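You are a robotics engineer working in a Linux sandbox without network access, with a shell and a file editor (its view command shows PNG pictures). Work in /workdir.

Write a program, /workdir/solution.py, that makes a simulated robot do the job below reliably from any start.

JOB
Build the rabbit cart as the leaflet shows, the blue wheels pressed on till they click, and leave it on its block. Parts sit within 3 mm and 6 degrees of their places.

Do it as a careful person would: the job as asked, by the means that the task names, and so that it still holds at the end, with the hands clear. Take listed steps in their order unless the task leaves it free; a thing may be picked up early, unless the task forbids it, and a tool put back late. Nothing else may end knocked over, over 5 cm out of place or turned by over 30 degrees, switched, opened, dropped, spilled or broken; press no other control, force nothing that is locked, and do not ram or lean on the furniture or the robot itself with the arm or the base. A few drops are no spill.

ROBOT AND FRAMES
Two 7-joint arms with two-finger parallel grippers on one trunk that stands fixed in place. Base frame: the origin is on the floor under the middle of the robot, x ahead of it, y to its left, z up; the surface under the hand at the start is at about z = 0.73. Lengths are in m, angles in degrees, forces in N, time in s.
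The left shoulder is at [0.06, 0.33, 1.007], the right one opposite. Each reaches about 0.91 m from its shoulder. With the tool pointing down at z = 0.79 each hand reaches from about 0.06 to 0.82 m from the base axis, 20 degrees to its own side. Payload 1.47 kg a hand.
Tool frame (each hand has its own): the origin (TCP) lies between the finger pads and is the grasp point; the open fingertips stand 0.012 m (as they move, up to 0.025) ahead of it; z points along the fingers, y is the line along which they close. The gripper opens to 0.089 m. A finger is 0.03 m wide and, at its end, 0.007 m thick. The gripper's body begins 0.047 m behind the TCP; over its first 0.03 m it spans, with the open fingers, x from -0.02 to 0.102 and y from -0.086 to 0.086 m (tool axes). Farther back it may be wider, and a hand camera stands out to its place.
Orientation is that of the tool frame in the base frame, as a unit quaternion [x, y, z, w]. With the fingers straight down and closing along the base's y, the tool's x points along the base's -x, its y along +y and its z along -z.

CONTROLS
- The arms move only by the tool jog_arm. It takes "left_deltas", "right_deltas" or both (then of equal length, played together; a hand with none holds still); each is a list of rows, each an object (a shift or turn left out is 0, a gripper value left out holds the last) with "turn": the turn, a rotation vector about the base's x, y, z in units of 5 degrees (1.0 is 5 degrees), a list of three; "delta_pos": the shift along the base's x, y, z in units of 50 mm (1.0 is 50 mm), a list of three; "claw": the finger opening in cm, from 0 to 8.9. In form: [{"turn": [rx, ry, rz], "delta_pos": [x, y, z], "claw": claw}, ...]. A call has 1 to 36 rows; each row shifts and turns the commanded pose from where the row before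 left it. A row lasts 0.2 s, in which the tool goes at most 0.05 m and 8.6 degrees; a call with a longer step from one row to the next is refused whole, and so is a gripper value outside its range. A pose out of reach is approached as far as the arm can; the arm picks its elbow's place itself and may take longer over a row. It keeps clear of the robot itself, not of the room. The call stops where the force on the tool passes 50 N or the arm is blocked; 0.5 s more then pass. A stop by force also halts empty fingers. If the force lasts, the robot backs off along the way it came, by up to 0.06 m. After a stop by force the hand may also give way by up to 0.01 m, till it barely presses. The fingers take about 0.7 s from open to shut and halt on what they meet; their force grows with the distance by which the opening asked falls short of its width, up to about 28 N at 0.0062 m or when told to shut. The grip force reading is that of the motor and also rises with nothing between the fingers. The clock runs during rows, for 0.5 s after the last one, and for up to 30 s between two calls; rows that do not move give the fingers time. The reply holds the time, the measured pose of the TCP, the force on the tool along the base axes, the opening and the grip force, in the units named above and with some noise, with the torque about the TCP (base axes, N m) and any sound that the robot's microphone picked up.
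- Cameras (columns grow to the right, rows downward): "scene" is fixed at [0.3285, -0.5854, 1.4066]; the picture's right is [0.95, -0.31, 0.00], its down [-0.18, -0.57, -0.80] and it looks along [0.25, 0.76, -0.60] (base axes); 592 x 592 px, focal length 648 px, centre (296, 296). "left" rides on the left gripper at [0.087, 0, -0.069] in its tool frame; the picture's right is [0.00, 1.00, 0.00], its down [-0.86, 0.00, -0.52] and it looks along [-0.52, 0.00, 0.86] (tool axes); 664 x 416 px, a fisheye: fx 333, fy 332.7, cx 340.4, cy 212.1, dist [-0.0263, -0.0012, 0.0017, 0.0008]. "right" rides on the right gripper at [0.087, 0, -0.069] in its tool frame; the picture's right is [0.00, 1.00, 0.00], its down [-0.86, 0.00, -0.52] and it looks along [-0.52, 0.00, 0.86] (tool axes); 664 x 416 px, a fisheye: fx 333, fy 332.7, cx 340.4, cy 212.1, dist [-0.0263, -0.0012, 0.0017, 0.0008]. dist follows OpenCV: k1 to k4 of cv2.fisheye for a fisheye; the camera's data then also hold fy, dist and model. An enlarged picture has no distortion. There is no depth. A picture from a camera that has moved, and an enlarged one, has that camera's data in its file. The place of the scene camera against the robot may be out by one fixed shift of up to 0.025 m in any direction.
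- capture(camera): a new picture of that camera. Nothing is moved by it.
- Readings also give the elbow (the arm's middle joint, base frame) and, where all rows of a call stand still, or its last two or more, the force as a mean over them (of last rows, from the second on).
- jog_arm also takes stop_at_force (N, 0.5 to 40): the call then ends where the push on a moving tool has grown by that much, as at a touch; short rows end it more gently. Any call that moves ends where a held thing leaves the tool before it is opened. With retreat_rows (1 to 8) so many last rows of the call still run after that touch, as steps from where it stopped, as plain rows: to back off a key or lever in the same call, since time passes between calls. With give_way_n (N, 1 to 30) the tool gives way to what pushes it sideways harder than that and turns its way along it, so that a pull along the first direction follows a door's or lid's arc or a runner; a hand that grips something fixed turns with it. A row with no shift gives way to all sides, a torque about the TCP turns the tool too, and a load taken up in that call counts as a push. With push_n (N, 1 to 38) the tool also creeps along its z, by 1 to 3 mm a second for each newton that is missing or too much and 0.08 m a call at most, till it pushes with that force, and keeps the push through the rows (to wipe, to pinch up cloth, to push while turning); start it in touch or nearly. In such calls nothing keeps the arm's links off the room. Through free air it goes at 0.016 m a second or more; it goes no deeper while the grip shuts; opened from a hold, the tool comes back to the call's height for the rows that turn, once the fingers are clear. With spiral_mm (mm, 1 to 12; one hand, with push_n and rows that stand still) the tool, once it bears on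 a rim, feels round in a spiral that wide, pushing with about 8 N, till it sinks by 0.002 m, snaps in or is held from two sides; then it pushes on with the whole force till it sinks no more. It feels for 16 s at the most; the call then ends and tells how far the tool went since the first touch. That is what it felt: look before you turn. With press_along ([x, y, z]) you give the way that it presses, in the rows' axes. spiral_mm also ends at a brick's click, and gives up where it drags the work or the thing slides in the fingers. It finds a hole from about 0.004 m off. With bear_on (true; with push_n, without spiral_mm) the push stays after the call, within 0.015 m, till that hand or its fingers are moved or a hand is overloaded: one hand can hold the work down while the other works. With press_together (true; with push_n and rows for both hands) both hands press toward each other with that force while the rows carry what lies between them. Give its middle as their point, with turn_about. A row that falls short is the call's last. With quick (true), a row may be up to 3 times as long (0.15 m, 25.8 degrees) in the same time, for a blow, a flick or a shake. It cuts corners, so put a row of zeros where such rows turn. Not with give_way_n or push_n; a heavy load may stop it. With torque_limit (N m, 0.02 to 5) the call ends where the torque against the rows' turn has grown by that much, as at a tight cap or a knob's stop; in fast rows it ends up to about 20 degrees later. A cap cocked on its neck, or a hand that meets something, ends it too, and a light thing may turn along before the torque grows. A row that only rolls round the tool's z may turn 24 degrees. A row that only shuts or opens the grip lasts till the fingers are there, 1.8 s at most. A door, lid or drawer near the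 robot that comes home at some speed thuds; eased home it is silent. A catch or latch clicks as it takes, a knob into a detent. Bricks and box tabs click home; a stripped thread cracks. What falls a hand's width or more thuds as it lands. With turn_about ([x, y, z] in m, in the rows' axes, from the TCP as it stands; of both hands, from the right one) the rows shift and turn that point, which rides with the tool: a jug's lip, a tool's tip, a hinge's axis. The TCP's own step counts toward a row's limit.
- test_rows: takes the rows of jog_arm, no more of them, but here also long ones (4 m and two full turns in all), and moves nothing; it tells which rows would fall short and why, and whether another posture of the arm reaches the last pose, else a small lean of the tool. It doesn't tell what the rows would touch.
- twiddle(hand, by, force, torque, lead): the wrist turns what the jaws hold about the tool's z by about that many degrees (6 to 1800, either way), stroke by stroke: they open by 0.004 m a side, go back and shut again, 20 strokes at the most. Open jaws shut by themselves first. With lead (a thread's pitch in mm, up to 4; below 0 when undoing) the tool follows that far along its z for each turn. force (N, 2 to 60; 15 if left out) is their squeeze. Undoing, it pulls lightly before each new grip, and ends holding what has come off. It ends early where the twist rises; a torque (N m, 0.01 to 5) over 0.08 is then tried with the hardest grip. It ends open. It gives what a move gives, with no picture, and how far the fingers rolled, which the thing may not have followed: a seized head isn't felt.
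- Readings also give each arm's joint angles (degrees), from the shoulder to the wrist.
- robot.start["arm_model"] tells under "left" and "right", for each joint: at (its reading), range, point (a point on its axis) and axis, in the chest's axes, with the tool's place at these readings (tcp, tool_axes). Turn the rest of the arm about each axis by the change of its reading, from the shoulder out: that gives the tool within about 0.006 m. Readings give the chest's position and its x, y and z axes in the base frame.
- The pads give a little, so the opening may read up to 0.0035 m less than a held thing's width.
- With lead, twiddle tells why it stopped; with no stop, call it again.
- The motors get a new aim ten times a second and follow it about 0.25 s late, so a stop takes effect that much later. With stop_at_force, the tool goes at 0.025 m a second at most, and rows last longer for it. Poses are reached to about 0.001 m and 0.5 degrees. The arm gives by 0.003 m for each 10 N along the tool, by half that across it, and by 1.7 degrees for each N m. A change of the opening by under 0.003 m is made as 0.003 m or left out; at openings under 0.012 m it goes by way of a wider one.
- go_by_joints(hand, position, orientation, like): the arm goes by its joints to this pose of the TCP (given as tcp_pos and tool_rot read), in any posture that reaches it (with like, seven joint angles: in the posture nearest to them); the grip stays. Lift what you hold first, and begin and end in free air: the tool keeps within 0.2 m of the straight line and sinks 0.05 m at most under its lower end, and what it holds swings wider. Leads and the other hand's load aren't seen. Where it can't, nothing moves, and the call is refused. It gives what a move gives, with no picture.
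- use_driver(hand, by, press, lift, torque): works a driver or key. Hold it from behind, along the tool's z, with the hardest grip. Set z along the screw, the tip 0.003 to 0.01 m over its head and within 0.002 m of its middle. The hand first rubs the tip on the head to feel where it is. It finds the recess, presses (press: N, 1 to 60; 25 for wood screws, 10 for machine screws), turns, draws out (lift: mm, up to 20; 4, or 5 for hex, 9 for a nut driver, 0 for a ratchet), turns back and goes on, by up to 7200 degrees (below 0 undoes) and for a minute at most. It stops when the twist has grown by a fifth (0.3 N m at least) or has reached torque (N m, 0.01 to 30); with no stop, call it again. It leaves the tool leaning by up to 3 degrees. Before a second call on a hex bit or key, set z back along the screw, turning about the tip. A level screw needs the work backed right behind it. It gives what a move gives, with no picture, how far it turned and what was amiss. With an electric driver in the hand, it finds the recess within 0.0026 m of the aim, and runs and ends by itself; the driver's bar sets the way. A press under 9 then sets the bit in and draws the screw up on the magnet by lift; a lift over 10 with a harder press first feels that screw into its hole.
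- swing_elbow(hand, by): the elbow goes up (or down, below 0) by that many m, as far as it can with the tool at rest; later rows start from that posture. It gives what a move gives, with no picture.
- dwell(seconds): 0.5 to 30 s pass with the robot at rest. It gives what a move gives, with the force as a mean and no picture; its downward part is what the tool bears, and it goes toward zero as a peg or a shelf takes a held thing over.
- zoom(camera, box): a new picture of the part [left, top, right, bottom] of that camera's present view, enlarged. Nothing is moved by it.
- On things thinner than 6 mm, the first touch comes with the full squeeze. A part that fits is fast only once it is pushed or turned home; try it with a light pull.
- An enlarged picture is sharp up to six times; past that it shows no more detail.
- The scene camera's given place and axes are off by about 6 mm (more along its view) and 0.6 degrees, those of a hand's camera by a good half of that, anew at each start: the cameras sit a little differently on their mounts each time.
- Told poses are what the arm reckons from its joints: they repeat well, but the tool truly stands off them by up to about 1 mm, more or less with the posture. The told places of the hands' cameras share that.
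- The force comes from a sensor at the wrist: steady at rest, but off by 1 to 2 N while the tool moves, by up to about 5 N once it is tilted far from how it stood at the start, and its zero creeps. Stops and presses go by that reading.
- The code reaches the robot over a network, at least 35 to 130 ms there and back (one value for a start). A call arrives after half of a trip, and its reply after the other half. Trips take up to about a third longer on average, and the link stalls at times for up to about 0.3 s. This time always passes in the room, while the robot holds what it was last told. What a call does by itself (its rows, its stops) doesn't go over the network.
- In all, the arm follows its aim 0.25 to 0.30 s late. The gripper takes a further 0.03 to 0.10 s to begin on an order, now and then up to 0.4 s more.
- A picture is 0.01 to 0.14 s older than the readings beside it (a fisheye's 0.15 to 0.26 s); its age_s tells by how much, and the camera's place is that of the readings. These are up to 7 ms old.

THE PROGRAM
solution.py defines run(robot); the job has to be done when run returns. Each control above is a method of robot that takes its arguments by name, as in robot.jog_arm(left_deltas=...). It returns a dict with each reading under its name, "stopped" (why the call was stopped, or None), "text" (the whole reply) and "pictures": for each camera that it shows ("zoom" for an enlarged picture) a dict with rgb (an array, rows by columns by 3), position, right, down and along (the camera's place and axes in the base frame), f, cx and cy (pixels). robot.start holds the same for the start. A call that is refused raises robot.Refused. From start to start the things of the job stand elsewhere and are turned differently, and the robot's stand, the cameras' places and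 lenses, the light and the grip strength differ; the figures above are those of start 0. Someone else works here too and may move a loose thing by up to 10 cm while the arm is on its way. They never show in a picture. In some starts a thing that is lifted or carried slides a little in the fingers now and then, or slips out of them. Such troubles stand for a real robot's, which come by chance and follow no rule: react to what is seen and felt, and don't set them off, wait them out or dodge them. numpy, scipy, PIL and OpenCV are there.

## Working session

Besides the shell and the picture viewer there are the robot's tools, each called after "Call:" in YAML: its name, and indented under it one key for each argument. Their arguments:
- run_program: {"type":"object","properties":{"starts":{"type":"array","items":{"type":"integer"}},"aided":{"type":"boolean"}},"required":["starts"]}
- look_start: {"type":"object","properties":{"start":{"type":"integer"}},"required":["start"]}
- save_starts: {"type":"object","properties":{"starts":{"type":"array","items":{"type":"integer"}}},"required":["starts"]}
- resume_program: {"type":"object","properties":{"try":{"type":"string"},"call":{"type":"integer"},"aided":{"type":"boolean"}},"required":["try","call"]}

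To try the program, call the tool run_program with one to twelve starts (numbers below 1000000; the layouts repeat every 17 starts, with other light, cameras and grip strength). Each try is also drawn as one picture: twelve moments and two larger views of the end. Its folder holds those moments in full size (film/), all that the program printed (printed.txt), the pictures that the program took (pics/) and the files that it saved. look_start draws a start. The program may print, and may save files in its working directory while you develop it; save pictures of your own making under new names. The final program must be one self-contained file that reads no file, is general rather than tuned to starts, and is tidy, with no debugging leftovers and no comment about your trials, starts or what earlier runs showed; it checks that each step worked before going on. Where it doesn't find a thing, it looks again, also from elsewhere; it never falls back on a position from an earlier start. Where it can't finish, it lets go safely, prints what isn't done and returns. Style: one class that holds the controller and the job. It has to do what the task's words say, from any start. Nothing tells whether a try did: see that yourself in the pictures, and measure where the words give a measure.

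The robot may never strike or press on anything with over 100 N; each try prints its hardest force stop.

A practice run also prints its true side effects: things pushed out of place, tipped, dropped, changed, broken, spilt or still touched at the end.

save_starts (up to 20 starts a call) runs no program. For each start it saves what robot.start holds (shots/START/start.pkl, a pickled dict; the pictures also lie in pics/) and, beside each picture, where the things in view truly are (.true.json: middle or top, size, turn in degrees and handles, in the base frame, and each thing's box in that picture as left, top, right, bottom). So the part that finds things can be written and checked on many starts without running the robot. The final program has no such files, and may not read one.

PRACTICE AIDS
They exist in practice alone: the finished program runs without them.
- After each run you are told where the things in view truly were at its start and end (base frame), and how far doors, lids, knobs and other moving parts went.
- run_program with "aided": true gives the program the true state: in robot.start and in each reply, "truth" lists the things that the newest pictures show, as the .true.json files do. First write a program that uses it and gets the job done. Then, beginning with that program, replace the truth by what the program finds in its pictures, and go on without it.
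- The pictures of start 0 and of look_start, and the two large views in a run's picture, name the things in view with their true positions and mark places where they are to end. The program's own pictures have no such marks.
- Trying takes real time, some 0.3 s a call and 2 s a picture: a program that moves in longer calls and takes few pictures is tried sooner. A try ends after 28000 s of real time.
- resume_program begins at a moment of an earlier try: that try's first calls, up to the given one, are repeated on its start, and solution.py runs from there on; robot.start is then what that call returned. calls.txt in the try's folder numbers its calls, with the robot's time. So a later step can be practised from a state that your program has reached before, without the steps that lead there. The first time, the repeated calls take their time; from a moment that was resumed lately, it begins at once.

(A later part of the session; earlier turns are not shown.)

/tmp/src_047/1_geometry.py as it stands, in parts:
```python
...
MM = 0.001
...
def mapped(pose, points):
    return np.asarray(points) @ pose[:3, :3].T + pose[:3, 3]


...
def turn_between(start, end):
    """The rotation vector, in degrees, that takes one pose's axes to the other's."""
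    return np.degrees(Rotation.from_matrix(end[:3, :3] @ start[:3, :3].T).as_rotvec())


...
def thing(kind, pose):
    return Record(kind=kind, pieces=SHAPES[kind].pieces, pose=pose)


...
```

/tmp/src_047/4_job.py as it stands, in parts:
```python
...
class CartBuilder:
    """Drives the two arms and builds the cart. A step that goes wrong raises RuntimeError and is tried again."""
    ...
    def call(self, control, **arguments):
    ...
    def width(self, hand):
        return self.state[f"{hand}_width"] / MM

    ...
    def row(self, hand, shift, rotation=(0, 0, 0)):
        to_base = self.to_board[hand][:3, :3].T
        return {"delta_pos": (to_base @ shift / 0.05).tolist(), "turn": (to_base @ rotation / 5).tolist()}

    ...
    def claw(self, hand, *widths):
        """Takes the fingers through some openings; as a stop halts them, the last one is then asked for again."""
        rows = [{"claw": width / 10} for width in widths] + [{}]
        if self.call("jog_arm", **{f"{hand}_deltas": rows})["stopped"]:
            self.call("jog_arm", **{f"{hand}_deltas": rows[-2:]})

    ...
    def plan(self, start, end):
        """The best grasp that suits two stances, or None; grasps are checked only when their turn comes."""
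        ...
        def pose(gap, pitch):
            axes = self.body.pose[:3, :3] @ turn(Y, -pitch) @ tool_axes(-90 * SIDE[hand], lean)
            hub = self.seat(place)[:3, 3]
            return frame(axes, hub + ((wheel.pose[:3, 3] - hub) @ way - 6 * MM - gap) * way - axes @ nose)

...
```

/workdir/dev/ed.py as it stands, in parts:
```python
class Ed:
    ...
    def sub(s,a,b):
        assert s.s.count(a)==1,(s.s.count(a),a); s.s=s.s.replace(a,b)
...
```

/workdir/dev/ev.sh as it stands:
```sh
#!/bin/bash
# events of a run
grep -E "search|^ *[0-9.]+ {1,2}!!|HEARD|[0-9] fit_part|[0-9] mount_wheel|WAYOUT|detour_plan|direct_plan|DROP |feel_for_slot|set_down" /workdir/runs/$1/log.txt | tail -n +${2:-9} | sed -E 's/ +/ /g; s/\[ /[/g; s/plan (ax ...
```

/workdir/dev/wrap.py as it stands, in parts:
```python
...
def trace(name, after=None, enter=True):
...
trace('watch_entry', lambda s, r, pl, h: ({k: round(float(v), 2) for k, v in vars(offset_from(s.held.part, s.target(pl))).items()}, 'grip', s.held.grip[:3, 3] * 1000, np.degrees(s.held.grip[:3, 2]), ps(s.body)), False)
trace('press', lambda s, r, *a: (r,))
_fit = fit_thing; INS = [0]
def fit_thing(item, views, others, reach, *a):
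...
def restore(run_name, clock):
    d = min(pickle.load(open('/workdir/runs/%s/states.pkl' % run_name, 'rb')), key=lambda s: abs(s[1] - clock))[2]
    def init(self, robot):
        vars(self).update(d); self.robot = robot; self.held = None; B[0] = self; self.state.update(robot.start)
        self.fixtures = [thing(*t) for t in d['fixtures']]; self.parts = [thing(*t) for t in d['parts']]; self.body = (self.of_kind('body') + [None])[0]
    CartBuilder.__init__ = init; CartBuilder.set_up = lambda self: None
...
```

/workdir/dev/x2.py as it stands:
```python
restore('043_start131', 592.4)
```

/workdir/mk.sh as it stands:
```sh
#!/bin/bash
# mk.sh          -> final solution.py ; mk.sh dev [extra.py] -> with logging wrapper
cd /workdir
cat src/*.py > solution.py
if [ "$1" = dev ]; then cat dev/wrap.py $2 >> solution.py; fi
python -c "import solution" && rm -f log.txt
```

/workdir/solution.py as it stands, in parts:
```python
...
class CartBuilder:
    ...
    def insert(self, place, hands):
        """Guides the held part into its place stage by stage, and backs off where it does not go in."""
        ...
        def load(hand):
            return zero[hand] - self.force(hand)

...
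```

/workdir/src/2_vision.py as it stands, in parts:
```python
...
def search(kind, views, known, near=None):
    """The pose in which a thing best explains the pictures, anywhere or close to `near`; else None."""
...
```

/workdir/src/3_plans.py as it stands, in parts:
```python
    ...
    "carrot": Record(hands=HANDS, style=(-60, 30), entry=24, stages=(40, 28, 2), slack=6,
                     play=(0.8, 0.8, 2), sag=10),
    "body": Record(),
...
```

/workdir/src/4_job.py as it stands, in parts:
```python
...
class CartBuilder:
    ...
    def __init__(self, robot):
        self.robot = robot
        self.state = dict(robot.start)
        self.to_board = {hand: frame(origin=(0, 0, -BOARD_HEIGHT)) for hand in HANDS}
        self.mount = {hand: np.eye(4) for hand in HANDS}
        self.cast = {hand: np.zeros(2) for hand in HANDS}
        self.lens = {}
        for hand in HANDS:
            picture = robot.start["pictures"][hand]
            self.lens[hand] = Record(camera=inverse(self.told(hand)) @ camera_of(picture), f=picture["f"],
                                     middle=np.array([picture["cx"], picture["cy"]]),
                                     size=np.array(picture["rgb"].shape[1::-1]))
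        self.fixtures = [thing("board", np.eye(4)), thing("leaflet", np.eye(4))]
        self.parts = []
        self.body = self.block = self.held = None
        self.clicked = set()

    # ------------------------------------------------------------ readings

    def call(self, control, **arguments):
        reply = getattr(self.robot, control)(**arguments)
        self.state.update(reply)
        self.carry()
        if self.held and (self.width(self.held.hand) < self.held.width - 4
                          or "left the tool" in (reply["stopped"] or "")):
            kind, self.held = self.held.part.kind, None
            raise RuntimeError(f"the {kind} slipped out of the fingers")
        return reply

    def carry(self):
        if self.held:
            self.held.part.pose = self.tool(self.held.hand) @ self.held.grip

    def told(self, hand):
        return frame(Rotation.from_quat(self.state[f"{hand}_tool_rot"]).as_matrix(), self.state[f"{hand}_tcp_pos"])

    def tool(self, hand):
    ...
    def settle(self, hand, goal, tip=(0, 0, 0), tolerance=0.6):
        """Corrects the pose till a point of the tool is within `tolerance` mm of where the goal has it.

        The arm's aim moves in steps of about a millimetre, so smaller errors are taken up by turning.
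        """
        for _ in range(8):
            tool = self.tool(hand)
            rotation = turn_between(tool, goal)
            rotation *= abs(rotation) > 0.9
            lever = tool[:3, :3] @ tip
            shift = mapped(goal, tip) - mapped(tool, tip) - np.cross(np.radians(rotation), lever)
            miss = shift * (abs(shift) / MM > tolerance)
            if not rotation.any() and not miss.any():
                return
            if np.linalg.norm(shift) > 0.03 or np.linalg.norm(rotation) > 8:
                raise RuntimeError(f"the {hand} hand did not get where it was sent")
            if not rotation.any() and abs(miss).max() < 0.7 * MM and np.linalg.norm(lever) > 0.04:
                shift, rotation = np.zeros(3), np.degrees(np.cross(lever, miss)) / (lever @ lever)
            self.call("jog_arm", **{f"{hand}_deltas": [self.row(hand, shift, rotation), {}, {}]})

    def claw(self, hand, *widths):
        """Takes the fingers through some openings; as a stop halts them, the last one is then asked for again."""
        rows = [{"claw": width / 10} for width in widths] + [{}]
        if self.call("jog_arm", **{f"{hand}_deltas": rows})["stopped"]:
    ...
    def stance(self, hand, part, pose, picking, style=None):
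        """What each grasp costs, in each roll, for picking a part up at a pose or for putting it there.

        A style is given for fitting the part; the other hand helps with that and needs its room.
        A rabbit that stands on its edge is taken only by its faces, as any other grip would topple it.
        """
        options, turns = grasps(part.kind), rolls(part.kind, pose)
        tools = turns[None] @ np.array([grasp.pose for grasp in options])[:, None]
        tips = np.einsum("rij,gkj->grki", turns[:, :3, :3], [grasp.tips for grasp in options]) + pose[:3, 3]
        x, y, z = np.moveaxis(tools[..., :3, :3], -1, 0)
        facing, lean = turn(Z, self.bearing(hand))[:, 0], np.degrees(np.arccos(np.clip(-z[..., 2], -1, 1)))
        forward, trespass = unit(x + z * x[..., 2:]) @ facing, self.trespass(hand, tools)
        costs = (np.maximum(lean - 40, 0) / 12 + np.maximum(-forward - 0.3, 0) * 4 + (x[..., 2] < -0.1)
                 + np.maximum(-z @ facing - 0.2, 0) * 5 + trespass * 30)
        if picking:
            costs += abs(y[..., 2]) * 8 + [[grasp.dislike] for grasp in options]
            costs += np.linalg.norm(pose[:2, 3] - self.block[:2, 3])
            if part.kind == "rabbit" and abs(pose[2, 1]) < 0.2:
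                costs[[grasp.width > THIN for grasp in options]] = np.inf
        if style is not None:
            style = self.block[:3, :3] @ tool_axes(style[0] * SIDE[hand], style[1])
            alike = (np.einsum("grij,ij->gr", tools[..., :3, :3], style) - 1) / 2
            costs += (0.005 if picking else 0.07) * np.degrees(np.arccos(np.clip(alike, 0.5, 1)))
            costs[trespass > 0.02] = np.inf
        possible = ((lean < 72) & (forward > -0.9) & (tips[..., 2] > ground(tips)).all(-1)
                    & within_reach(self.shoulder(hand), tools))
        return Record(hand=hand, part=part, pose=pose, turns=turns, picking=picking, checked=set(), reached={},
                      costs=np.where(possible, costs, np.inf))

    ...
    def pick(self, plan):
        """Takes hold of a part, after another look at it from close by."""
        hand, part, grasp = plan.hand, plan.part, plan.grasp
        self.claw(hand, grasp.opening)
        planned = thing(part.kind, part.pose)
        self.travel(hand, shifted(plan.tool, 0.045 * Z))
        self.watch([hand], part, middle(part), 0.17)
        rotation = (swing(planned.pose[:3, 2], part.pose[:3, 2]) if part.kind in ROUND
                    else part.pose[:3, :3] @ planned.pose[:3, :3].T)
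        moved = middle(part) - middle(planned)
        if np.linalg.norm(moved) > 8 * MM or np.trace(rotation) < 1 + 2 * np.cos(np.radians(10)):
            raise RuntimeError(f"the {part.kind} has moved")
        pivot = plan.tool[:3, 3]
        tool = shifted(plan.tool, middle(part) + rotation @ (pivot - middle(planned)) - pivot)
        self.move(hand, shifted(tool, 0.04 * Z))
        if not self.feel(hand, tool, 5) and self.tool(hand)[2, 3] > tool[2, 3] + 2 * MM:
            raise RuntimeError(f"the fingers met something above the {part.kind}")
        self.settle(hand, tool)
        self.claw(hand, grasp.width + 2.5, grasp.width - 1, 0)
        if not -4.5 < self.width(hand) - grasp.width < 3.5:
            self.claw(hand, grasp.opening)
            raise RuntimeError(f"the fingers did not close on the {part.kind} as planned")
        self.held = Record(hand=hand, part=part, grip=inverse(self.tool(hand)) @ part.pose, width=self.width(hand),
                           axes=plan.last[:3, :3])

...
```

```bash
cd /workdir; dev/ev.sh 050_start131 1; ls runs/050_start131 runs/050_start131/film
```

```text
 611.3 search rabbit rabbit [30.4 -149.9 44.3] z[50.9 0.3 -26.3] x[-26.3 -0.1 -50.9]
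 611.3 fit_part the rabbit
 611.3 =direct_plan None None goal None
 611.3 =detour_plan right plan rabbit (0, -1, 300) cost 2.7 pad [-41.8 0. -8.7] tool [72.6 -149.7 37.6] (h0 l0,-3) -> (h0 l0,-70) goal rabbit [-61.2 -105. 6.7] z[43.9 0. 36.8] x[36.8 0. -43.9]
 663.1 set_down [-61.2 -105. 6.7](h-180 l-0,-130)
 664.7 !! set_down the rabbit slipped out of the fingers
 664.7 !! fit_part the rabbit slipped out of the fingers
 688.1 search rabbit rabbit [25.6 -177.3 2.6] z[54.6 17.5 0.2] x[-17.5 54.6 -0. ]
 688.1 fit_part the rabbit
 688.1 =direct_plan None None goal None
 688.1 =detour_plan right plan rabbit (6, -1, 310) cost 11.1 pad [-21.6 19.7 14.9] tool [38.4 -160.9 27.9] (h-19 l-13,-38) -> (h54 l32,-24) goal rabbit [20.9 118.6 2.6] z[0. 57.3 0. ] x[-57.3 0. 0. ]
 762.1 set_down [20.9 118.6 2.6](h-180 l90,-0)
 791.2 =direct_plan left plan rabbit (1, 1, 140) cost 15.4 pad [37.7 21.5 86. ] tool [26. 211.3 29.7] (h-81 l-49,-10) -> (h94 l-40,8) goal rabbit [15.4 -0. 49.7] z[-0. 0. 57.3] x[57.3 0. 0. ]
 843.7 fit_part the first carrot
 843.7 =direct_plan right plan carrot (0, 1, 200) cost 1.0 pad [-17. 0. 56.] tool [58.6 -242.4 58.2] (h60 l17,-10) -> (h60 l17,-10) goal carrot [83.1 15. 47.8] z[-0. 0. 57.3] x
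 890.5 fit_part the second carrot
 890.5 =direct_plan right plan carrot (0, 1, 220) cost 1.3 pad [-30.3 0. 48.4] tool [-18.8 -246.6 55.9] (h60 l35,-20) -> (h70 l38,-14) goal carrot [83. -15.1 47.9] z[0.1 0.1 57.3] x
 911.7 !! fit_part the carrot slipped out of the fingers
 936.0 search carrot None
 982.6 fit_part the second carrot
 982.6 !! fit_part no carrot is in sight
1010.5 search carrot None
1056.0 fit_part the second carrot
1056.0 !! fit_part no carrot is in sight
1083.1 search carrot None
1115.5 HEARD thud
1128.4 search carrot None
1128.4 fit_part the second carrot
1128.4 !! fit_part no carrot is in sight
1162.0 search carrot carrot [-168.9 -262.6 -11.6] z[-34.2 -45.9 1.4] x
1162.0 fit_part the second carrot
1162.0 =direct_plan right plan carrot (0, 1, 110) cost 9.6 pad [40.3 0. 35.7] tool [-198.6 -302.3 9.4] (h53 l15,-11) -> (h-80 l69,12) goal carrot [83.2 -15. 47.7] z[-0. 0. 57.3] x
runs/050_start131:
calls.txt
film
film.png
log.txt
pics
printed.txt
solution.py
states.pkl
views.pkl

runs/050_start131/film:
00_595s.png
01_641s.png
02_677s.png
03_758s.png
04_800s.png
05_844s.png
06_888s.png
07_936s.png
08_996s.png
09_1106s.png
10_1170s.png
11_1227s.png
```

View /workdir/runs/050_start131/film.png

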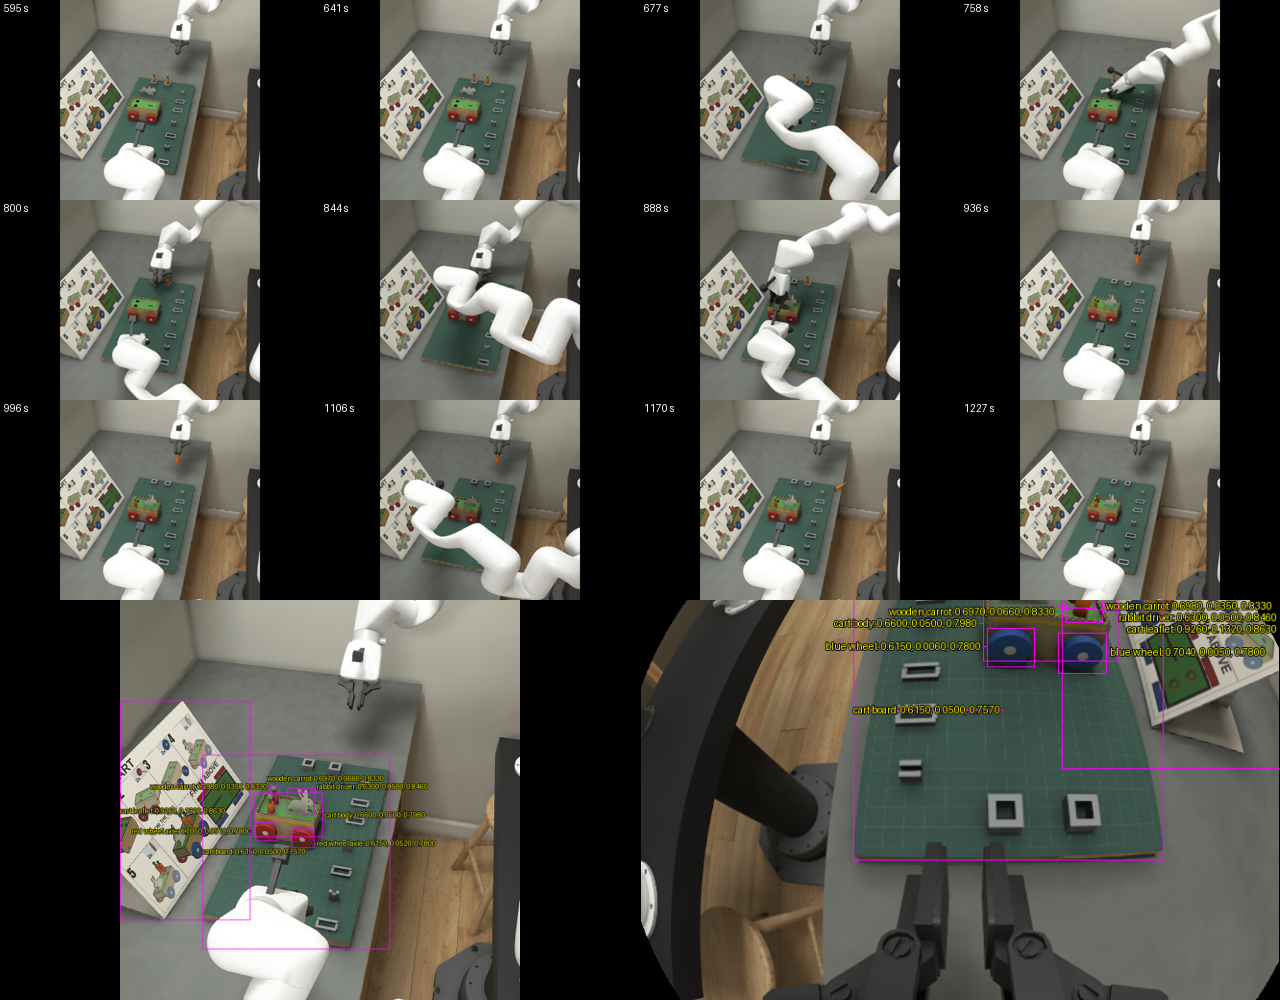

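```bash
cd /workdir; awk '$1>=890 && $1<=916' runs/050_start131/log.txt | cut -c1-200; echo; awk '$1>=611 && $1<=668' runs/050_start131/log.txt | cut -c1-200; grep -n -i "left the tool\|slid" runs/050_start131/calls.txt | head
```

```text
 890.5  look#28 left f505 located [ 0.  0. -0.]
 890.5  look#29 right f479 located [-0.1 -0.1  0.2]
 890.5  fit body agree 0.73/942 d [-0.  -0.1  0. ] [-0.  0. -0.]
 890.5  fit body agree 0.73/942 d [-0.  -0.1  0. ] [-0.  0. -0.]
 890.5  fit carrot agree 1.00/126 d [ 0.2  0.1 -2.4] [ 0.3 -0.1 -0. ]
 890.5 fit_part the second carrot
 890.5  choose the second carrot
 890.5   =direct_plan right plan carrot (0, 1, 220) cost 1.3 pad [-30.3   0.   48.4] tool [ -18.8 -246.6   55.9] (h60 l35,-20) -> (h70 l38,-14) goal carrot [ 83.  -15.1  47.9] z[ 0.1  0.1 57.3] x 0.5s
 895.1  =travel left [ 15.4 160.1 110. ](h-90 l-60,-0) e [ 0.1 -0.1  0.2] [ 0.2 -0.1  0.2] F [-0.7 -0.9 -0.4]  0.0s
 895.1  pick plan carrot (0, 1, 220) cost 1.3 pad [-30.3   0.   48.4] tool [ -18.8 -246.6   55.9] (h60 l35,-20) -> (h70 l38,-14)
 896.4   =claw right 32.0 32.0 0.0s
 901.8    =feel True e [0.2 0.1 0.6] [ 0.1  0.3 -0. ] F [-0.4  0.2  0.4]  0.0s
 901.8   =travel right [ -18.8 -246.6  100.9](h60 l35,-20) e [0.2 0.1 0.6] [ 0.1  0.3 -0. ] F [-0.4  0.2  0.4]  0.1s
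 901.8   look#30 right f570 located [ 0.2 -0.   0.1]
 901.8   fit carrot agree 0.99/73 d [0.4 0.3 0.3] [ 0.2 -0.3  0.1]
 906.7   =feel True e [-0.2 -0.1  0.8] [ 0.1 -0.2 -0.1] F [-0.5  0.5  0.3]  0.0s
 908.0   =settle e [ 0.5  0.1 -0.5] [ 0.2 -0.1 -0.1] F [-0.4  0.4  0.4]  0.0s
 909.8   =claw right 0 17.7 0.0s
 909.8  insert the second carrot ('left', 'right')
 909.8   lift
 911.7    !! lift the carrot slipped out of the fingers
 911.7   !! insert the carrot slipped out of the fingers
 911.7  !! fit_part the carrot slipped out of the fingers
 911.7 make_safe
 911.7  park left
 914.4   =travel left [-50. 330. 180.](h-90 l-50,-0) e [-0.4  0.3 -0.2] [-0.   0.4  0.4] F [-0.5 -0.9 -0.2]  0.1s

 611.3  fit body agree 0.79/924 d [ 0.  -0.1  0. ] [-0.  -0.   0.1]
 611.3  fit axle agree 0.95/102 d [-0.1  0.1  0.2] [-0.   0.  -0.1]
 611.3  fit axle agree 1.00/112 d [0.  0.2 0.1] [0.1 0.1 0. ]
 611.3  fit wheel agree 1.00/73 d [-0.2 -0.  -0. ] [0.1 0.1 0.1]
 611.3  fit wheel agree 1.00/81 d [-0.1 -0.   0.1] [ 0.1 -0.  -0. ]
 611.3  fit carrot agree 0.90/69 d [-0.1  0.   0. ] [-0.   0.1 -0. ]
 611.3  fit carrot agree 0.78/63 d [0.  0.2 0. ] [ 0.1 -0.  -0. ]
 611.3  fit rabbit agree 0.04/339 d [0.1 0.5 1.1] [ 0.  -1.7  1. ]
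 611.3  fit rabbit agree 0.09/332 d [0.7 0.1 4.3] [ 0.4 -5.   1.6]
 611.3  fit rabbit agree 0.04/339 d [0.1 0.5 1.1] [ 0.  -1.7  1. ]
 611.3  fit rabbit agree 0.09/332 d [0.7 0.1 4.3] [ 0.4 -5.   1.6]
 611.3  search rabbit  rabbit [  30.4 -149.9   44.3] z[ 50.9   0.3 -26.3] x[-26.3  -0.1 -50.9] 8.0s
 611.3 =survey 
 611.3 fit_part the rabbit
 611.3  choose the rabbit
 611.3   =direct_plan None None goal None 1.0s
 611.3   park left
 611.3   park right
 611.3   =detour_plan right plan rabbit (0, -1, 300) cost 2.7 pad [-41.8   0.   -8.7] tool [  72.6 -149.7   37.6] (h0 l0,-3) -> (h0 l0,-70) goal rabbit [ -61.2 -105.     6.7] z[43.9  0.  36.8] x[ 36.8
 611.3   pick plan rabbit (0, -1, 300) cost 2.7 pad [-41.8   0.   -8.7] tool [  72.6 -149.7   37.6] (h0 l0,-3) -> (h0 l0,-70)
 645.2    =claw right 24.0 23.900000000000002 0.0s
 652.8     =feel True e [-0.1 -0.4 -0.4] [ 0.2  0.2 -0. ] F [-0.3  0.2  0.2]  0.0s
 652.8    =travel right [  72.6 -149.7   82.6](h0 l0,-3) e [-0.1 -0.4 -0.4] [ 0.2  0.2 -0. ] F [-0.3  0.2  0.2]  0.1s
 652.8    look#4 right f528 located [-0.2 -0.5  0.1]
 652.8    fit rabbit agree 0.90/319 d [-0.3  0.1 -0.3] [-0.3 -1.3 -0.1]
 658.0    =feel True e [-0.2  0.   0.7] [ 0.2 -0.  -0.1] F [-0.3  0.1  0.1]  0.0s
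 659.3    =settle e [-0.2 -0.1 -0.5] [ 0.2 -0.2 -0.1] F [-0.3  0.1  0.1]  0.0s
 661.2    =claw right 0 4.7 0.0s
 661.2   lift
 663.1   set_down [ -61.2 -105.     6.7](h-180 l-0,-130)
 664.7     !! travel the rabbit slipped out of the fingers
 664.7    !! set_down the rabbit slipped out of the fingers
 664.7   !! choose the rabbit slipped out of the fingers
 664.7  !! fit_part the rabbit slipped out of the fingers
 664.7 make_safe
 664.7  park left
 664.7  park right
```

```bash
cd /workdir; grep -h -B2 -A8 "!! fit_part the carrot slipped" runs/0[345]*/log.txt | grep -E "stopped|claw|!! fit_part|HEARD" | cut -c1-160 | head -60
```

```text
 829.8  !! fit_part the carrot slipped out of the fingers
 843.3   =claw right 14 13.899999999999999 0.0s
 652.4  !! fit_part the carrot slipped out of the fingers
 665.6   =claw right 14 14.0 0.0s
 864.7  !! fit_part the carrot slipped out of the fingers
 877.9   =claw right 14 13.899999999999999 0.0s
 584.5  !! fit_part the carrot slipped out of the fingers
 589.7   =claw left 14 14.1 0.0s
 596.3   =claw right 14 14.1 0.0s
 974.7  !! fit_part the carrot slipped out of the fingers
 988.3   =claw right 14 14.0 0.0s
 929.4  !! fit_part the carrot slipped out of the fingers
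 934.3   =claw left 14 14.1 0.0s
 939.7   =claw right 14 14.1 0.0s
 617.2  !! fit_part the carrot slipped out of the fingers
 622.1   =claw left 14 14.0 0.0s
 632.2   =claw right 14 14.0 0.0s
 675.4  !! fit_part the carrot slipped out of the fingers
 680.3   =claw left 14 13.899999999999999 0.0s
 690.1   =claw right 14 13.899999999999999 0.0s
 882.9  !! fit_part the carrot slipped out of the fingers
 896.2   =claw right 14 14.1 0.0s
 996.4  !! fit_part the carrot slipped out of the fingers
1009.8   =claw right 14 14.1 0.0s
1161.3  !! fit_part the carrot slipped out of the fingers
1174.4   =claw right 14 14.0 0.0s
1333.3  !! fit_part the carrot slipped out of the fingers
 684.1  !! fit_part the carrot slipped out of the fingers
 688.9   =claw left 14 14.1 0.0s
 698.7   =claw right 14 14.1 0.0s
 574.7  !! fit_part the carrot slipped out of the fingers
 579.3   =claw left 14 13.899999999999999 0.0s
 589.5   =claw right 14 13.899999999999999 0.0s
 689.1  !! fit_part the carrot slipped out of the fingers
 702.8   =claw right 14 13.899999999999999 0.0s
 911.7  !! fit_part the carrot slipped out of the fingers
 916.6   =claw left 14 13.5 0.0s
```

```bash
cd /workdir; grep -n "" runs/050_start131/calls.txt | awk 'NR<4' | cut -c1-300; grep -E " (90[89]|91[0-9])\.[0-9]" runs/050_start131/calls.txt | cut -c1-400; python - <<'E'
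import pickle,sys
sys.path.insert(0,'/workdir')
import solution
S=pickle.load(open('/workdir/runs/050_start131/states.pkl','rb'))
for n,c,d in S: print(n,c,d['state']['right_width'],d['state']['right_gripper_force'],d['state']['left_width'],d['state']['left_gripper_force'])
E
rm -f log.txt
```

```text
1:1 2.8 s go_by_joints
2:2 4.4 s jog_arm
3:3 7.0 s go_by_joints
599 908.0 s jog_arm
600 909.8 s jog_arm
601 911.7 s jog_arm
602 914.4 s jog_arm
603 915.3 s go_by_joints
604 916.6 s jog_arm
605 919.7 s jog_arm
survey 595.8 0.014 0.1 0.014 0.1
fit_part 611.3 0.014 0.0 0.014 0.1
survey 672.8 0.014 0.1 0.014 0.0
fit_part 688.1 0.014 0.1 0.014 0.1
fit_part 843.7 0.0135 0.0 0.0304 0.1
fit_part 890.5 0.026 0.1 0.0304 0.0
survey 920.6 0.0125 28.1 0.0135 0.1
fit_part 982.6 0.0125 27.6 0.0135 0.1
survey 982.6 0.0125 27.6 0.0135 0.1
fit_part 1056.0 0.0125 27.5 0.0135 0.0
survey 1056.0 0.0125 27.5 0.0135 0.0
fit_part 1128.4 0.014 0.1 0.0135 0.0
survey 1128.4 0.014 0.1 0.0135 0.0
fit_part 1162.0 0.014 0.1 0.0135 0.0
```

```bash
cd /workdir; for f in runs/0[345]*/log.txt; do grep -q DROP $f && continue; grep -B6 -A0 "!! \(lift\|travel\|feel\|settle\|line_up\|insert\|set_down\|move\) the .* slipped" $f | grep -E "claw .* 0 |!! .*slipped" | head -40 | awk -v f=$f '{print f, $0}' ; done | cut -c1-150 | awk '{k=$1" "$2} k!=p{print} {p=k}' | head -50
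```

```text
runs/034_start35/log.txt  357.0   =claw right 0 4.8 0.0s
runs/034_start35/log.txt  361.8    !! travel the rabbit slipped out of the fingers
runs/036_start35/log.txt  528.0    !! feel_for_slot the rabbit slipped out of the fingers
runs/036_start35/log.txt  924.8   =claw right 0 17.6 0.0s
runs/036_start35/log.txt  929.4    !! travel the carrot slipped out of the fingers
runs/040_start107/log.txt  350.4   =claw right 0 4.7 0.0s
runs/040_start107/log.txt  354.6    !! travel the rabbit slipped out of the fingers
runs/043_start124/log.txt  569.7   =claw right 0 17.5 0.0s
runs/043_start124/log.txt  574.7    !! travel the carrot slipped out of the fingers
runs/043_start124/log.txt  685.4   =claw right 0 12.7 0.0s
runs/043_start124/log.txt  689.1    !! travel the carrot slipped out of the fingers
runs/043_start130/log.txt  368.5   =claw right 0 5.1000000000000005 0.0s
runs/043_start130/log.txt  370.1    !! lift the rabbit slipped out of the fingers
runs/043_start131/log.txt  581.0    =claw right 0 4.7 0.0s
runs/043_start131/log.txt  584.6     !! travel the rabbit slipped out of the fingers
runs/043_start131/log.txt  642.5    =claw right 0 4.7 0.0s
runs/043_start131/log.txt  647.4      !! feel the rabbit slipped out of the fingers
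runs/050_start131/log.txt  661.2    =claw right 0 4.7 0.0s
runs/050_start131/log.txt  664.7     !! travel the rabbit slipped out of the fingers
runs/050_start131/log.txt  909.8   =claw right 0 17.7 0.0s
runs/050_start131/log.txt  911.7    !! lift the carrot slipped out of the fingers
```

```bash
cd /workdir; cat runs/03[4-9]*/printed.txt runs/04*/printed.txt runs/05*/printed.txt | grep -E "Mishap|Stopped" | sort | uniq -c | sort -rn; grep -c "" runs/050_start131/calls.txt; cat dev/ed.py; grep -l "did not close\|met something" runs/03[4-9]*/printed.txt runs/04*/printed.txt
```

```text
     15 Mishap: the rabbit slipped out of the fingers.
     12 Mishap: no rabbit is in sight.
     11 Mishap: the rabbit lies where it cannot be gripped.
     11 Mishap: the carrot slipped out of the fingers.
      6 Mishap: the wheel slipped out of the fingers.
      6 Mishap: the axle slipped out of the fingers.
      5 Mishap: the rabbit is not where it was expected.
      5 Mishap: the fingers did not close on the rabbit as planned.
      4 Mishap: no carrot is in sight.
      3 Mishap: the wheel lies where it cannot be gripped.
      2 Mishap: the wheel has slid too far in the fingers.
      2 Mishap: the right hand met something on its way.
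      2 Mishap: the carrot lies where it cannot be gripped.
      1 Mishap: the right hand did not get where it was sent.
751
class Ed:
    def __init__(s,p): s.p=p; s.s=open(p).read()
    def __enter__(s): return s
    def __exit__(s,t,*a):
        if t is None: open(s.p,'w').write(s.s)
    def sub(s,a,b):
        assert s.s.count(a)==1,(s.s.count(a),a); s.s=s.s.replace(a,b)
    def span(s,start,end,new):
        assert s.s.count(start)==1,(s.s.count(start),start); i=s.s.index(start); j=s.s.index(end,i); s.s=s.s[:i]+new+s.s[j:]
G,V,P,J,W=['/workdir/'+n for n in ('src/1_geometry.py','src/2_vision.py','src/3_plans.py','src/4_job.py','dev/wrap.py')]
runs/038_start61/printed.txt
runs/039_start2/printed.txt
runs/039_start5/printed.txt
runs/043_start131/printed.txt
runs/045_start130/printed.txt
```

```bash
cd /workdir; python - <<'E'
import re,glob,numpy as np
rows=[]
for f in sorted(glob.glob('runs/0[345]*/log.txt')):
    if f<'runs/034': continue
    for l in open(f):
        m=re.search(r'=settle e \[([^\]]*)\] \[([^\]]*)\]',l)
        if m:
            e=np.array(m.group(1).split(),float); r=np.array(m.group(2).split(),float)
            rows.append((np.linalg.norm(e),np.linalg.norm(r),f,l.strip()[:100]))
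rows.sort(reverse=True)
print(len(rows))
for r in rows[:14]: print('%.1f %.1f'%r[:2],*r[2:])
E
```

```text
1050
19.9 0.3 runs/047_start130/log.txt 568.1     =settle e [ 0.  -0.2 19.9] [-0.1  0.  -0.3] F [-1.4 -1.6 -1.2]  0.0s
1.8 0.6 runs/039_start5/log.txt 159.8    =settle e [ 1.4 -0.   1.2] [ 0.4  0.1 -0.5] F [ 0.1  1.2 -0.6]  0.0s
1.7 0.7 runs/043_start125/log.txt 113.9    =settle e [-1.3 -0.  -1.1] [-0.4 -0.2  0.6] F [ 0.  -0.1  0.2]  0.0s
1.5 0.5 runs/039_start2/log.txt 208.7    =settle e [-1.3 -0.6 -0.4] [-0.2 -0.3  0.4] F [-1.4 -0.1 -1.2]  0.0s
1.5 0.5 runs/039_start2/log.txt 201.0    =settle e [-0.   0.5  1.4] [ 0.5  0.  -0. ] F [-1.2  0.2 -0.6]  0.0s
1.4 0.7 runs/043_start126/log.txt 178.4    =settle e [-1.   0.5  0.8] [ 0.3 -0.3  0.6] F [0.2 0.5 0.1]  0.0s
1.4 0.6 runs/040_start116/log.txt 442.9    =settle e [-0.4  1.3  0.2] [-0.5 -0.1  0.3] F [-0.2 -0.4  0.1]  0.0s
1.3 0.5 runs/034_start35/log.txt 159.4    =settle e [-0.5  0.8 -0.9] [-0.4  0.2  0.1] F [-0.  -0.6 -1.1]  0.0s
1.3 0.5 runs/034_start44/log.txt 397.5    =settle e [ 0.3 -0.4  1.2] [-0.4 -0.2  0.1] F [ 0.4  0.7 -0.7]  0.0s
1.3 0.3 runs/039_start5/log.txt 204.3    =settle e [ 1.2 -0.3  0.4] [ 0.1 -0.  -0.3] F [ 0.1  0.9 -0.5]  0.0s
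1.3 0.4 runs/043_start128/log.txt 104.2    =settle e [-0.3 -0.6  1.1] [0.4 0.  0.2] F [ 1.5  0.1 -2.3]  0.0s
1.3 0.3 runs/043_start129/log.txt 162.4    =settle e [-0.4  0.9 -0.8] [-0.2 -0.2 -0. ] F [-0.2  0.3 -0.2]  0.0s
1.2 0.9 runs/039_start2/log.txt 191.5    =settle e [ 0.3 -0.9  0.8] [-0.  -0.9 -0.3] F [-2.3 -0.1 14.1]  0.0s
1.2 0.6 runs/039_start14/log.txt 549.5    =settle e [-0.8  0.8  0.5] [-0.4 -0.4 -0.2] F [ 0.7 -0.8 -0.6]  0.0s
```

```bash
cd /workdir; awk '$1>=535 && $1<=600' runs/047_start130/log.txt | grep -v "fit \|look" | cut -c1-220
```

```text
 553.4    =claw right 24.0 24.0 0.0s
 561.2     =feel True e [ 0.1 -0.3 21.2] [-0.1  0.  -0.4] F [-1.5 -1.3 -1.3]  0.0s
 568.1     =settle e [ 0.  -0.2 19.9] [-0.1  0.  -0.3] F [-1.4 -1.6 -1.2]  0.0s
 568.1    =travel right [ -20.5 -154.1   95.2](h8 l4,-67) e [ 0.  -0.2 19.9] [-0.1  0.  -0.3] F [-1.4 -1.6 -1.2]  0.1s
 570.8    =feel True e [-3.5 -0.9 58.5] [-0.1  0.  -0.3] F [-1.5 -1.6 -1.2]  0.0s
 570.8     !! settle the right hand did not get where it was sent
 570.8    !! pick the right hand did not get where it was sent
 570.8   !! choose the right hand did not get where it was sent
 570.8  !! fit_part the right hand did not get where it was sent
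 570.8 make_safe
 570.8  park left
 570.8  park right
 576.9   =travel right [ -50. -330.  180.](h90 l50,-0) e [ 0.5  0.2 -0.1] [ 0.1  0.1 -0.1] F [-0.  -0.2 -0.6]  0.1s
 581.3   =claw right 14 14.1 0.0s
 585.2  park left
 588.1   =travel left [-50. 330. 180.](h-90 l-50,-0) e [-0.1 -0.3 -0.1] [-0.3  0.  -0.2] F [-1.   0.1  1.3]  0.0s
 592.9  park right
 595.8   =travel right [ -50. -330.  180.](h90 l50,-0) e [-0.4 -0.4 -0.5] [ 0. -0. -0.] F [-0.2 -0.1 -0.7]  0.0s
 596.6  search rabbit  rabbit [  59.  -149.7   19.9] z[-56.   -3.4  11.6] x[11.5  1.  56.1] 8.0s
 596.6 =survey 
 596.6 fit_part the rabbit
 596.6  choose the rabbit
 596.6   =direct_plan right plan rabbit (0, -1, 160) cost 6.1 pad [13.7  0.  57.5] tool [   2.9 -153.1   38.4] (h4 l3,-58) -> (h-1 l0,20) goal rabbit [15.6  0.4 49.7] z[-0.1  0.  57.3] x[57.3 -0.6  0.1] 0.2s
```

```bash
cd /workdir; python - <<'E'
exec(open('/workdir/dev/ed.py').read())
with Ed(J) as e:
    e.sub('''        if self.held and (self.width(self.held.hand) < self.held.width - 4
                          or "left the tool" in (reply["stopped"] or "")):
            kind, self.held = self.held.part.kind, None
            raise RuntimeError(f"the {kind} slipped out of the fingers")
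        return reply
''','''        if self.held and (self.width(self.held.hand) < self.held.width - 4
                          or "left the tool" in (reply["stopped"] or "")):
            self.check_hold()
        return reply

    def check_hold(self):
        """Lets the fingers come to rest; unless they shut, the part has only slid to where it is thinner."""
        self.state.update(self.robot.dwell(seconds=1))
        self.held.width = self.width(self.held.hand)
        if self.held.width < 2:
            kind, self.held = self.held.part.kind, None
            raise RuntimeError(f"the {kind} slipped out of the fingers")
''')
    e.sub('''        self.clicked = set()
''','''        self.clicked = set()
        self.failed_picks = []
''')
    e.sub('''            costs += np.linalg.norm(pose[:2, 3] - self.block[:2, 3])
''','''            costs += np.linalg.norm(pose[:2, 3] - self.block[:2, 3])
            for failed in self.failed_picks:
                costs += 6 * (np.linalg.norm((tools - failed) * (1, 1, 1, 10), axis=(-2, -1)) < 0.5)
''')
    e.sub('''        A rabbit that stands on its edge is taken only by its faces, as any other grip would topple it.
''','''        A rabbit that stands on its edge is taken only by its faces, as any other grip would topple it.
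        Tool poses close to one at which a pick has failed cost more.
''')
    e.sub('''        self.claw(hand, grasp.opening)
        planned = thing(part.kind, part.pose)
''','''        self.failed_picks.append(plan.tool)
        self.claw(hand, grasp.opening)
        planned = thing(part.kind, part.pose)
''')
    e.sub('''        self.held = Record(hand=hand, part=part, grip''','''        self.failed_picks.pop()
        self.held = Record(hand=hand, part=part, grip''')
    e.sub('''            if np.linalg.norm(shift) > 0.03 or np.linalg.norm(rotation) > 8:
                raise RuntimeError(f"the {hand} hand did not get where it was sent")
''','''            if np.linalg.norm(shift) > 0.03 or np.linalg.norm(rotation) > 8:
                break
''')
    e.sub('''            self.call("jog_arm", **{f"{hand}_deltas": [self.row(hand, shift, rotation), {}, {}]})
''','''            self.call("jog_arm", **{f"{hand}_deltas": [self.row(hand, shift, rotation), {}, {}]})
        tool = self.tool(hand)
        if np.linalg.norm(mapped(goal, tip) - mapped(tool, tip)) > 4 * MM or abs(turn_between(tool, goal)).max() > 3:
            raise RuntimeError(f"the {hand} hand did not get where it was sent")
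''')
with Ed(P) as e:
    e.sub("play=(0.8, 0.8, 2), sag=10)","play=(0.8, 0.8, 2), sag=30)")
with Ed(W) as e:
    e.sub("vars(self).update(d); self.robot","self.failed_picks = []; vars(self).update(d); self.robot")
    e.sub("trace('press', lambda s, r, *a: (r,))","trace('press', lambda s, r, *a: (r,))\ntrace('check_hold', lambda s, r: (s.held.width,))")
E
cat dev/drop.py; echo "restore('050_start131', 890.5)" > dev/x2.py; ./mk.sh dev dev/x2.py; grep -E " 89[0-5]\.[0-9]| 88[0-9]\.[0-9]" runs/050_start131/calls.txt
```

```text
# ---- simulated drops
DROPS = {}; ARM = [None]; SEEN = Counter(); KINDS = [('axle', 'wheel', 'rabbit', 'carrot')]
_insert = CartBuilder.insert
def insert(self, place, hands):
    if not DROPS:
        rng = np.random.default_rng(int(self.robot.start.get('pictures', {}).get('left', {'rgb': np.zeros(1)})['rgb'].sum()))
        for k in KINDS[0]: DROPS[k] = (0 if k == 'rabbit' else int(rng.integers(2)), rng.random())
        L('DROPS', DROPS)
    nth, share = DROPS.get(place.kind, (-1, 0))
    ARM[0] = [share, 0] if SEEN[place.kind] == nth else None
    SEEN[place.kind] += 1
    try: return _insert(self, place, hands)
    finally: ARM[0] = None
CartBuilder.insert = insert
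_rows = CartBuilder.rows
def rows(self, hand, waypoints, step, degrees):
    r = _rows(self, hand, waypoints, step, degrees)
    if ARM[0] and self.held and self.held.hand == hand and step < .1:
        share, n = ARM[0]; ARM[0][1] += 1
        if n == (0 if share < .15 else 1):
            k = len(r) - 1 if n == 0 else int((share - .15) / .85 * len(r))
            r += [{}, {}, {}]; r[k] = dict(r[k], claw=(self.held.width + 7) / 10); r[k + 3] = dict(r[k + 3], claw=0)
            L('DROP', self.held.part.kind, k, len(r)); ARM[0] = None
    return r
CartBuilder.rows = rows
FAILS = Counter()
def guard(name):
    f = getattr(CartBuilder, name)
    def g(self, place):
        FAILS[place.name] += 1
        return f(self, place)
    setattr(CartBuilder, name, g)
guard('fit_part'); guard('mount_wheel')
_undone = CartBuilder.undone
def undone(self):
    u = _undone(self); skip = [p for p in u if FAILS[p.name] >= 4 or p.kind not in KINDS[0] + ('body',)]
    return [p for p in u if not any(p is q for q in skip) and not (p.kind in ('wheel', 'body') and any(q.kind in ('axle', 'wheel') for q in skip))]
CartBuilder.undone = undone
ATTEMPTS = 14; LIMIT[0] = 4500
578 880.5 s jog_arm
579 880.6 s zoom
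580 881.1 s zoom
581 885.0 s jog_arm
582 885.1 s zoom
583 885.7 s zoom
584 888.4 s jog_arm
585 890.5 s jog_arm
586 890.6 s zoom
587 891.1 s zoom
588 893.0 s test_rows
589 893.2 s test_rows
590 893.4 s test_rows
591 893.6 s test_rows
592 895.1 s jog_arm
```

```bash
cd /workdir; cat > dev/x2.py <<'E'
restore('050_start131', 890.5)
_lift = CartBuilder.lift; ONCE = [1]
def lift(self):
    if self.held.part.kind == 'carrot' and ONCE[0]:
        ONCE[0] = 0
        self.robot.jog_arm(**{self.held.hand + '_deltas': [{'claw': 3.0}, {}, {'delta_pos': [0, 0, 0.47]}, {}, {}, {'claw': 1.6}, {'claw': 0}, {}]})
    return _lift(self)
CartBuilder.lift = lift
E
./mk.sh dev dev/x2.py
```

```text
(no output)
```

Call:
resume_program:
  try: "050_start131"
  call: 587

```text
start 131: the program ran to its end; ended at 1202 s after 134 calls; force stops 0; side effects: none; picture: runs/051_start131/film.png
truly, at the start (base frame, m): red wheel axle middle [0.51, 0.255, 0.775], turned 90.0 degrees; wooden carrot middle [0.6, -0.19, 0.787], turned -90.0 degrees; red wheel axle middle [0.51, 0.11, 0.775], turned 90.0 degrees; wooden carrot middle [0.675, -0.19, 0.787], turned -90.0 degrees; rabbit driver middle [0.511, -0.145, 0.796], turned -90.0 degrees; blue wheel middle [0.51, -0.011, 0.775], turned -64.0 degrees; blue wheel middle [0.51, -0.076, 0.775], turned -64.0 degrees; cart body middle [0.66, 0.05, 0.798], turned -90.0 degrees; cart board middle [0.615, 0.05, 0.757], turned -90.0 degrees
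truly, at the end (base frame, m): red wheel axle middle [0.615, 0.051, 0.78], turned -150.0 degrees; wooden carrot middle [0.6, -0.19, 0.787], turned -90.0 degrees; red wheel axle middle [0.705, 0.051, 0.78], turned -152.0 degrees; wooden carrot middle [0.698, 0.065, 0.833], turned -90.0 degrees; rabbit driver middle [0.54, -0.256, 0.743], turned 90.0 degrees; blue wheel middle [0.705, 0.005, 0.78], turned 0.0 degrees; blue wheel middle [0.615, 0.005, 0.78], turned 2.0 degrees; cart body middle [0.66, 0.05, 0.798], turned -90.0 degrees; cart board middle [0.615, 0.05, 0.757], turned -90.0 degrees; cart leaflet middle [0.926, 0.132, 0.863], turned -97.0 degrees
Mishap: no rabbit is in sight.
Mishap: no rabbit is in sight.
Mishap: no rabbit is in sight.
Mishap: no rabbit is in sight.
Not done: the rabbit, the second carrot.
clock 1202.2 cpu 130 wall 725 looks 48 MB 609
```

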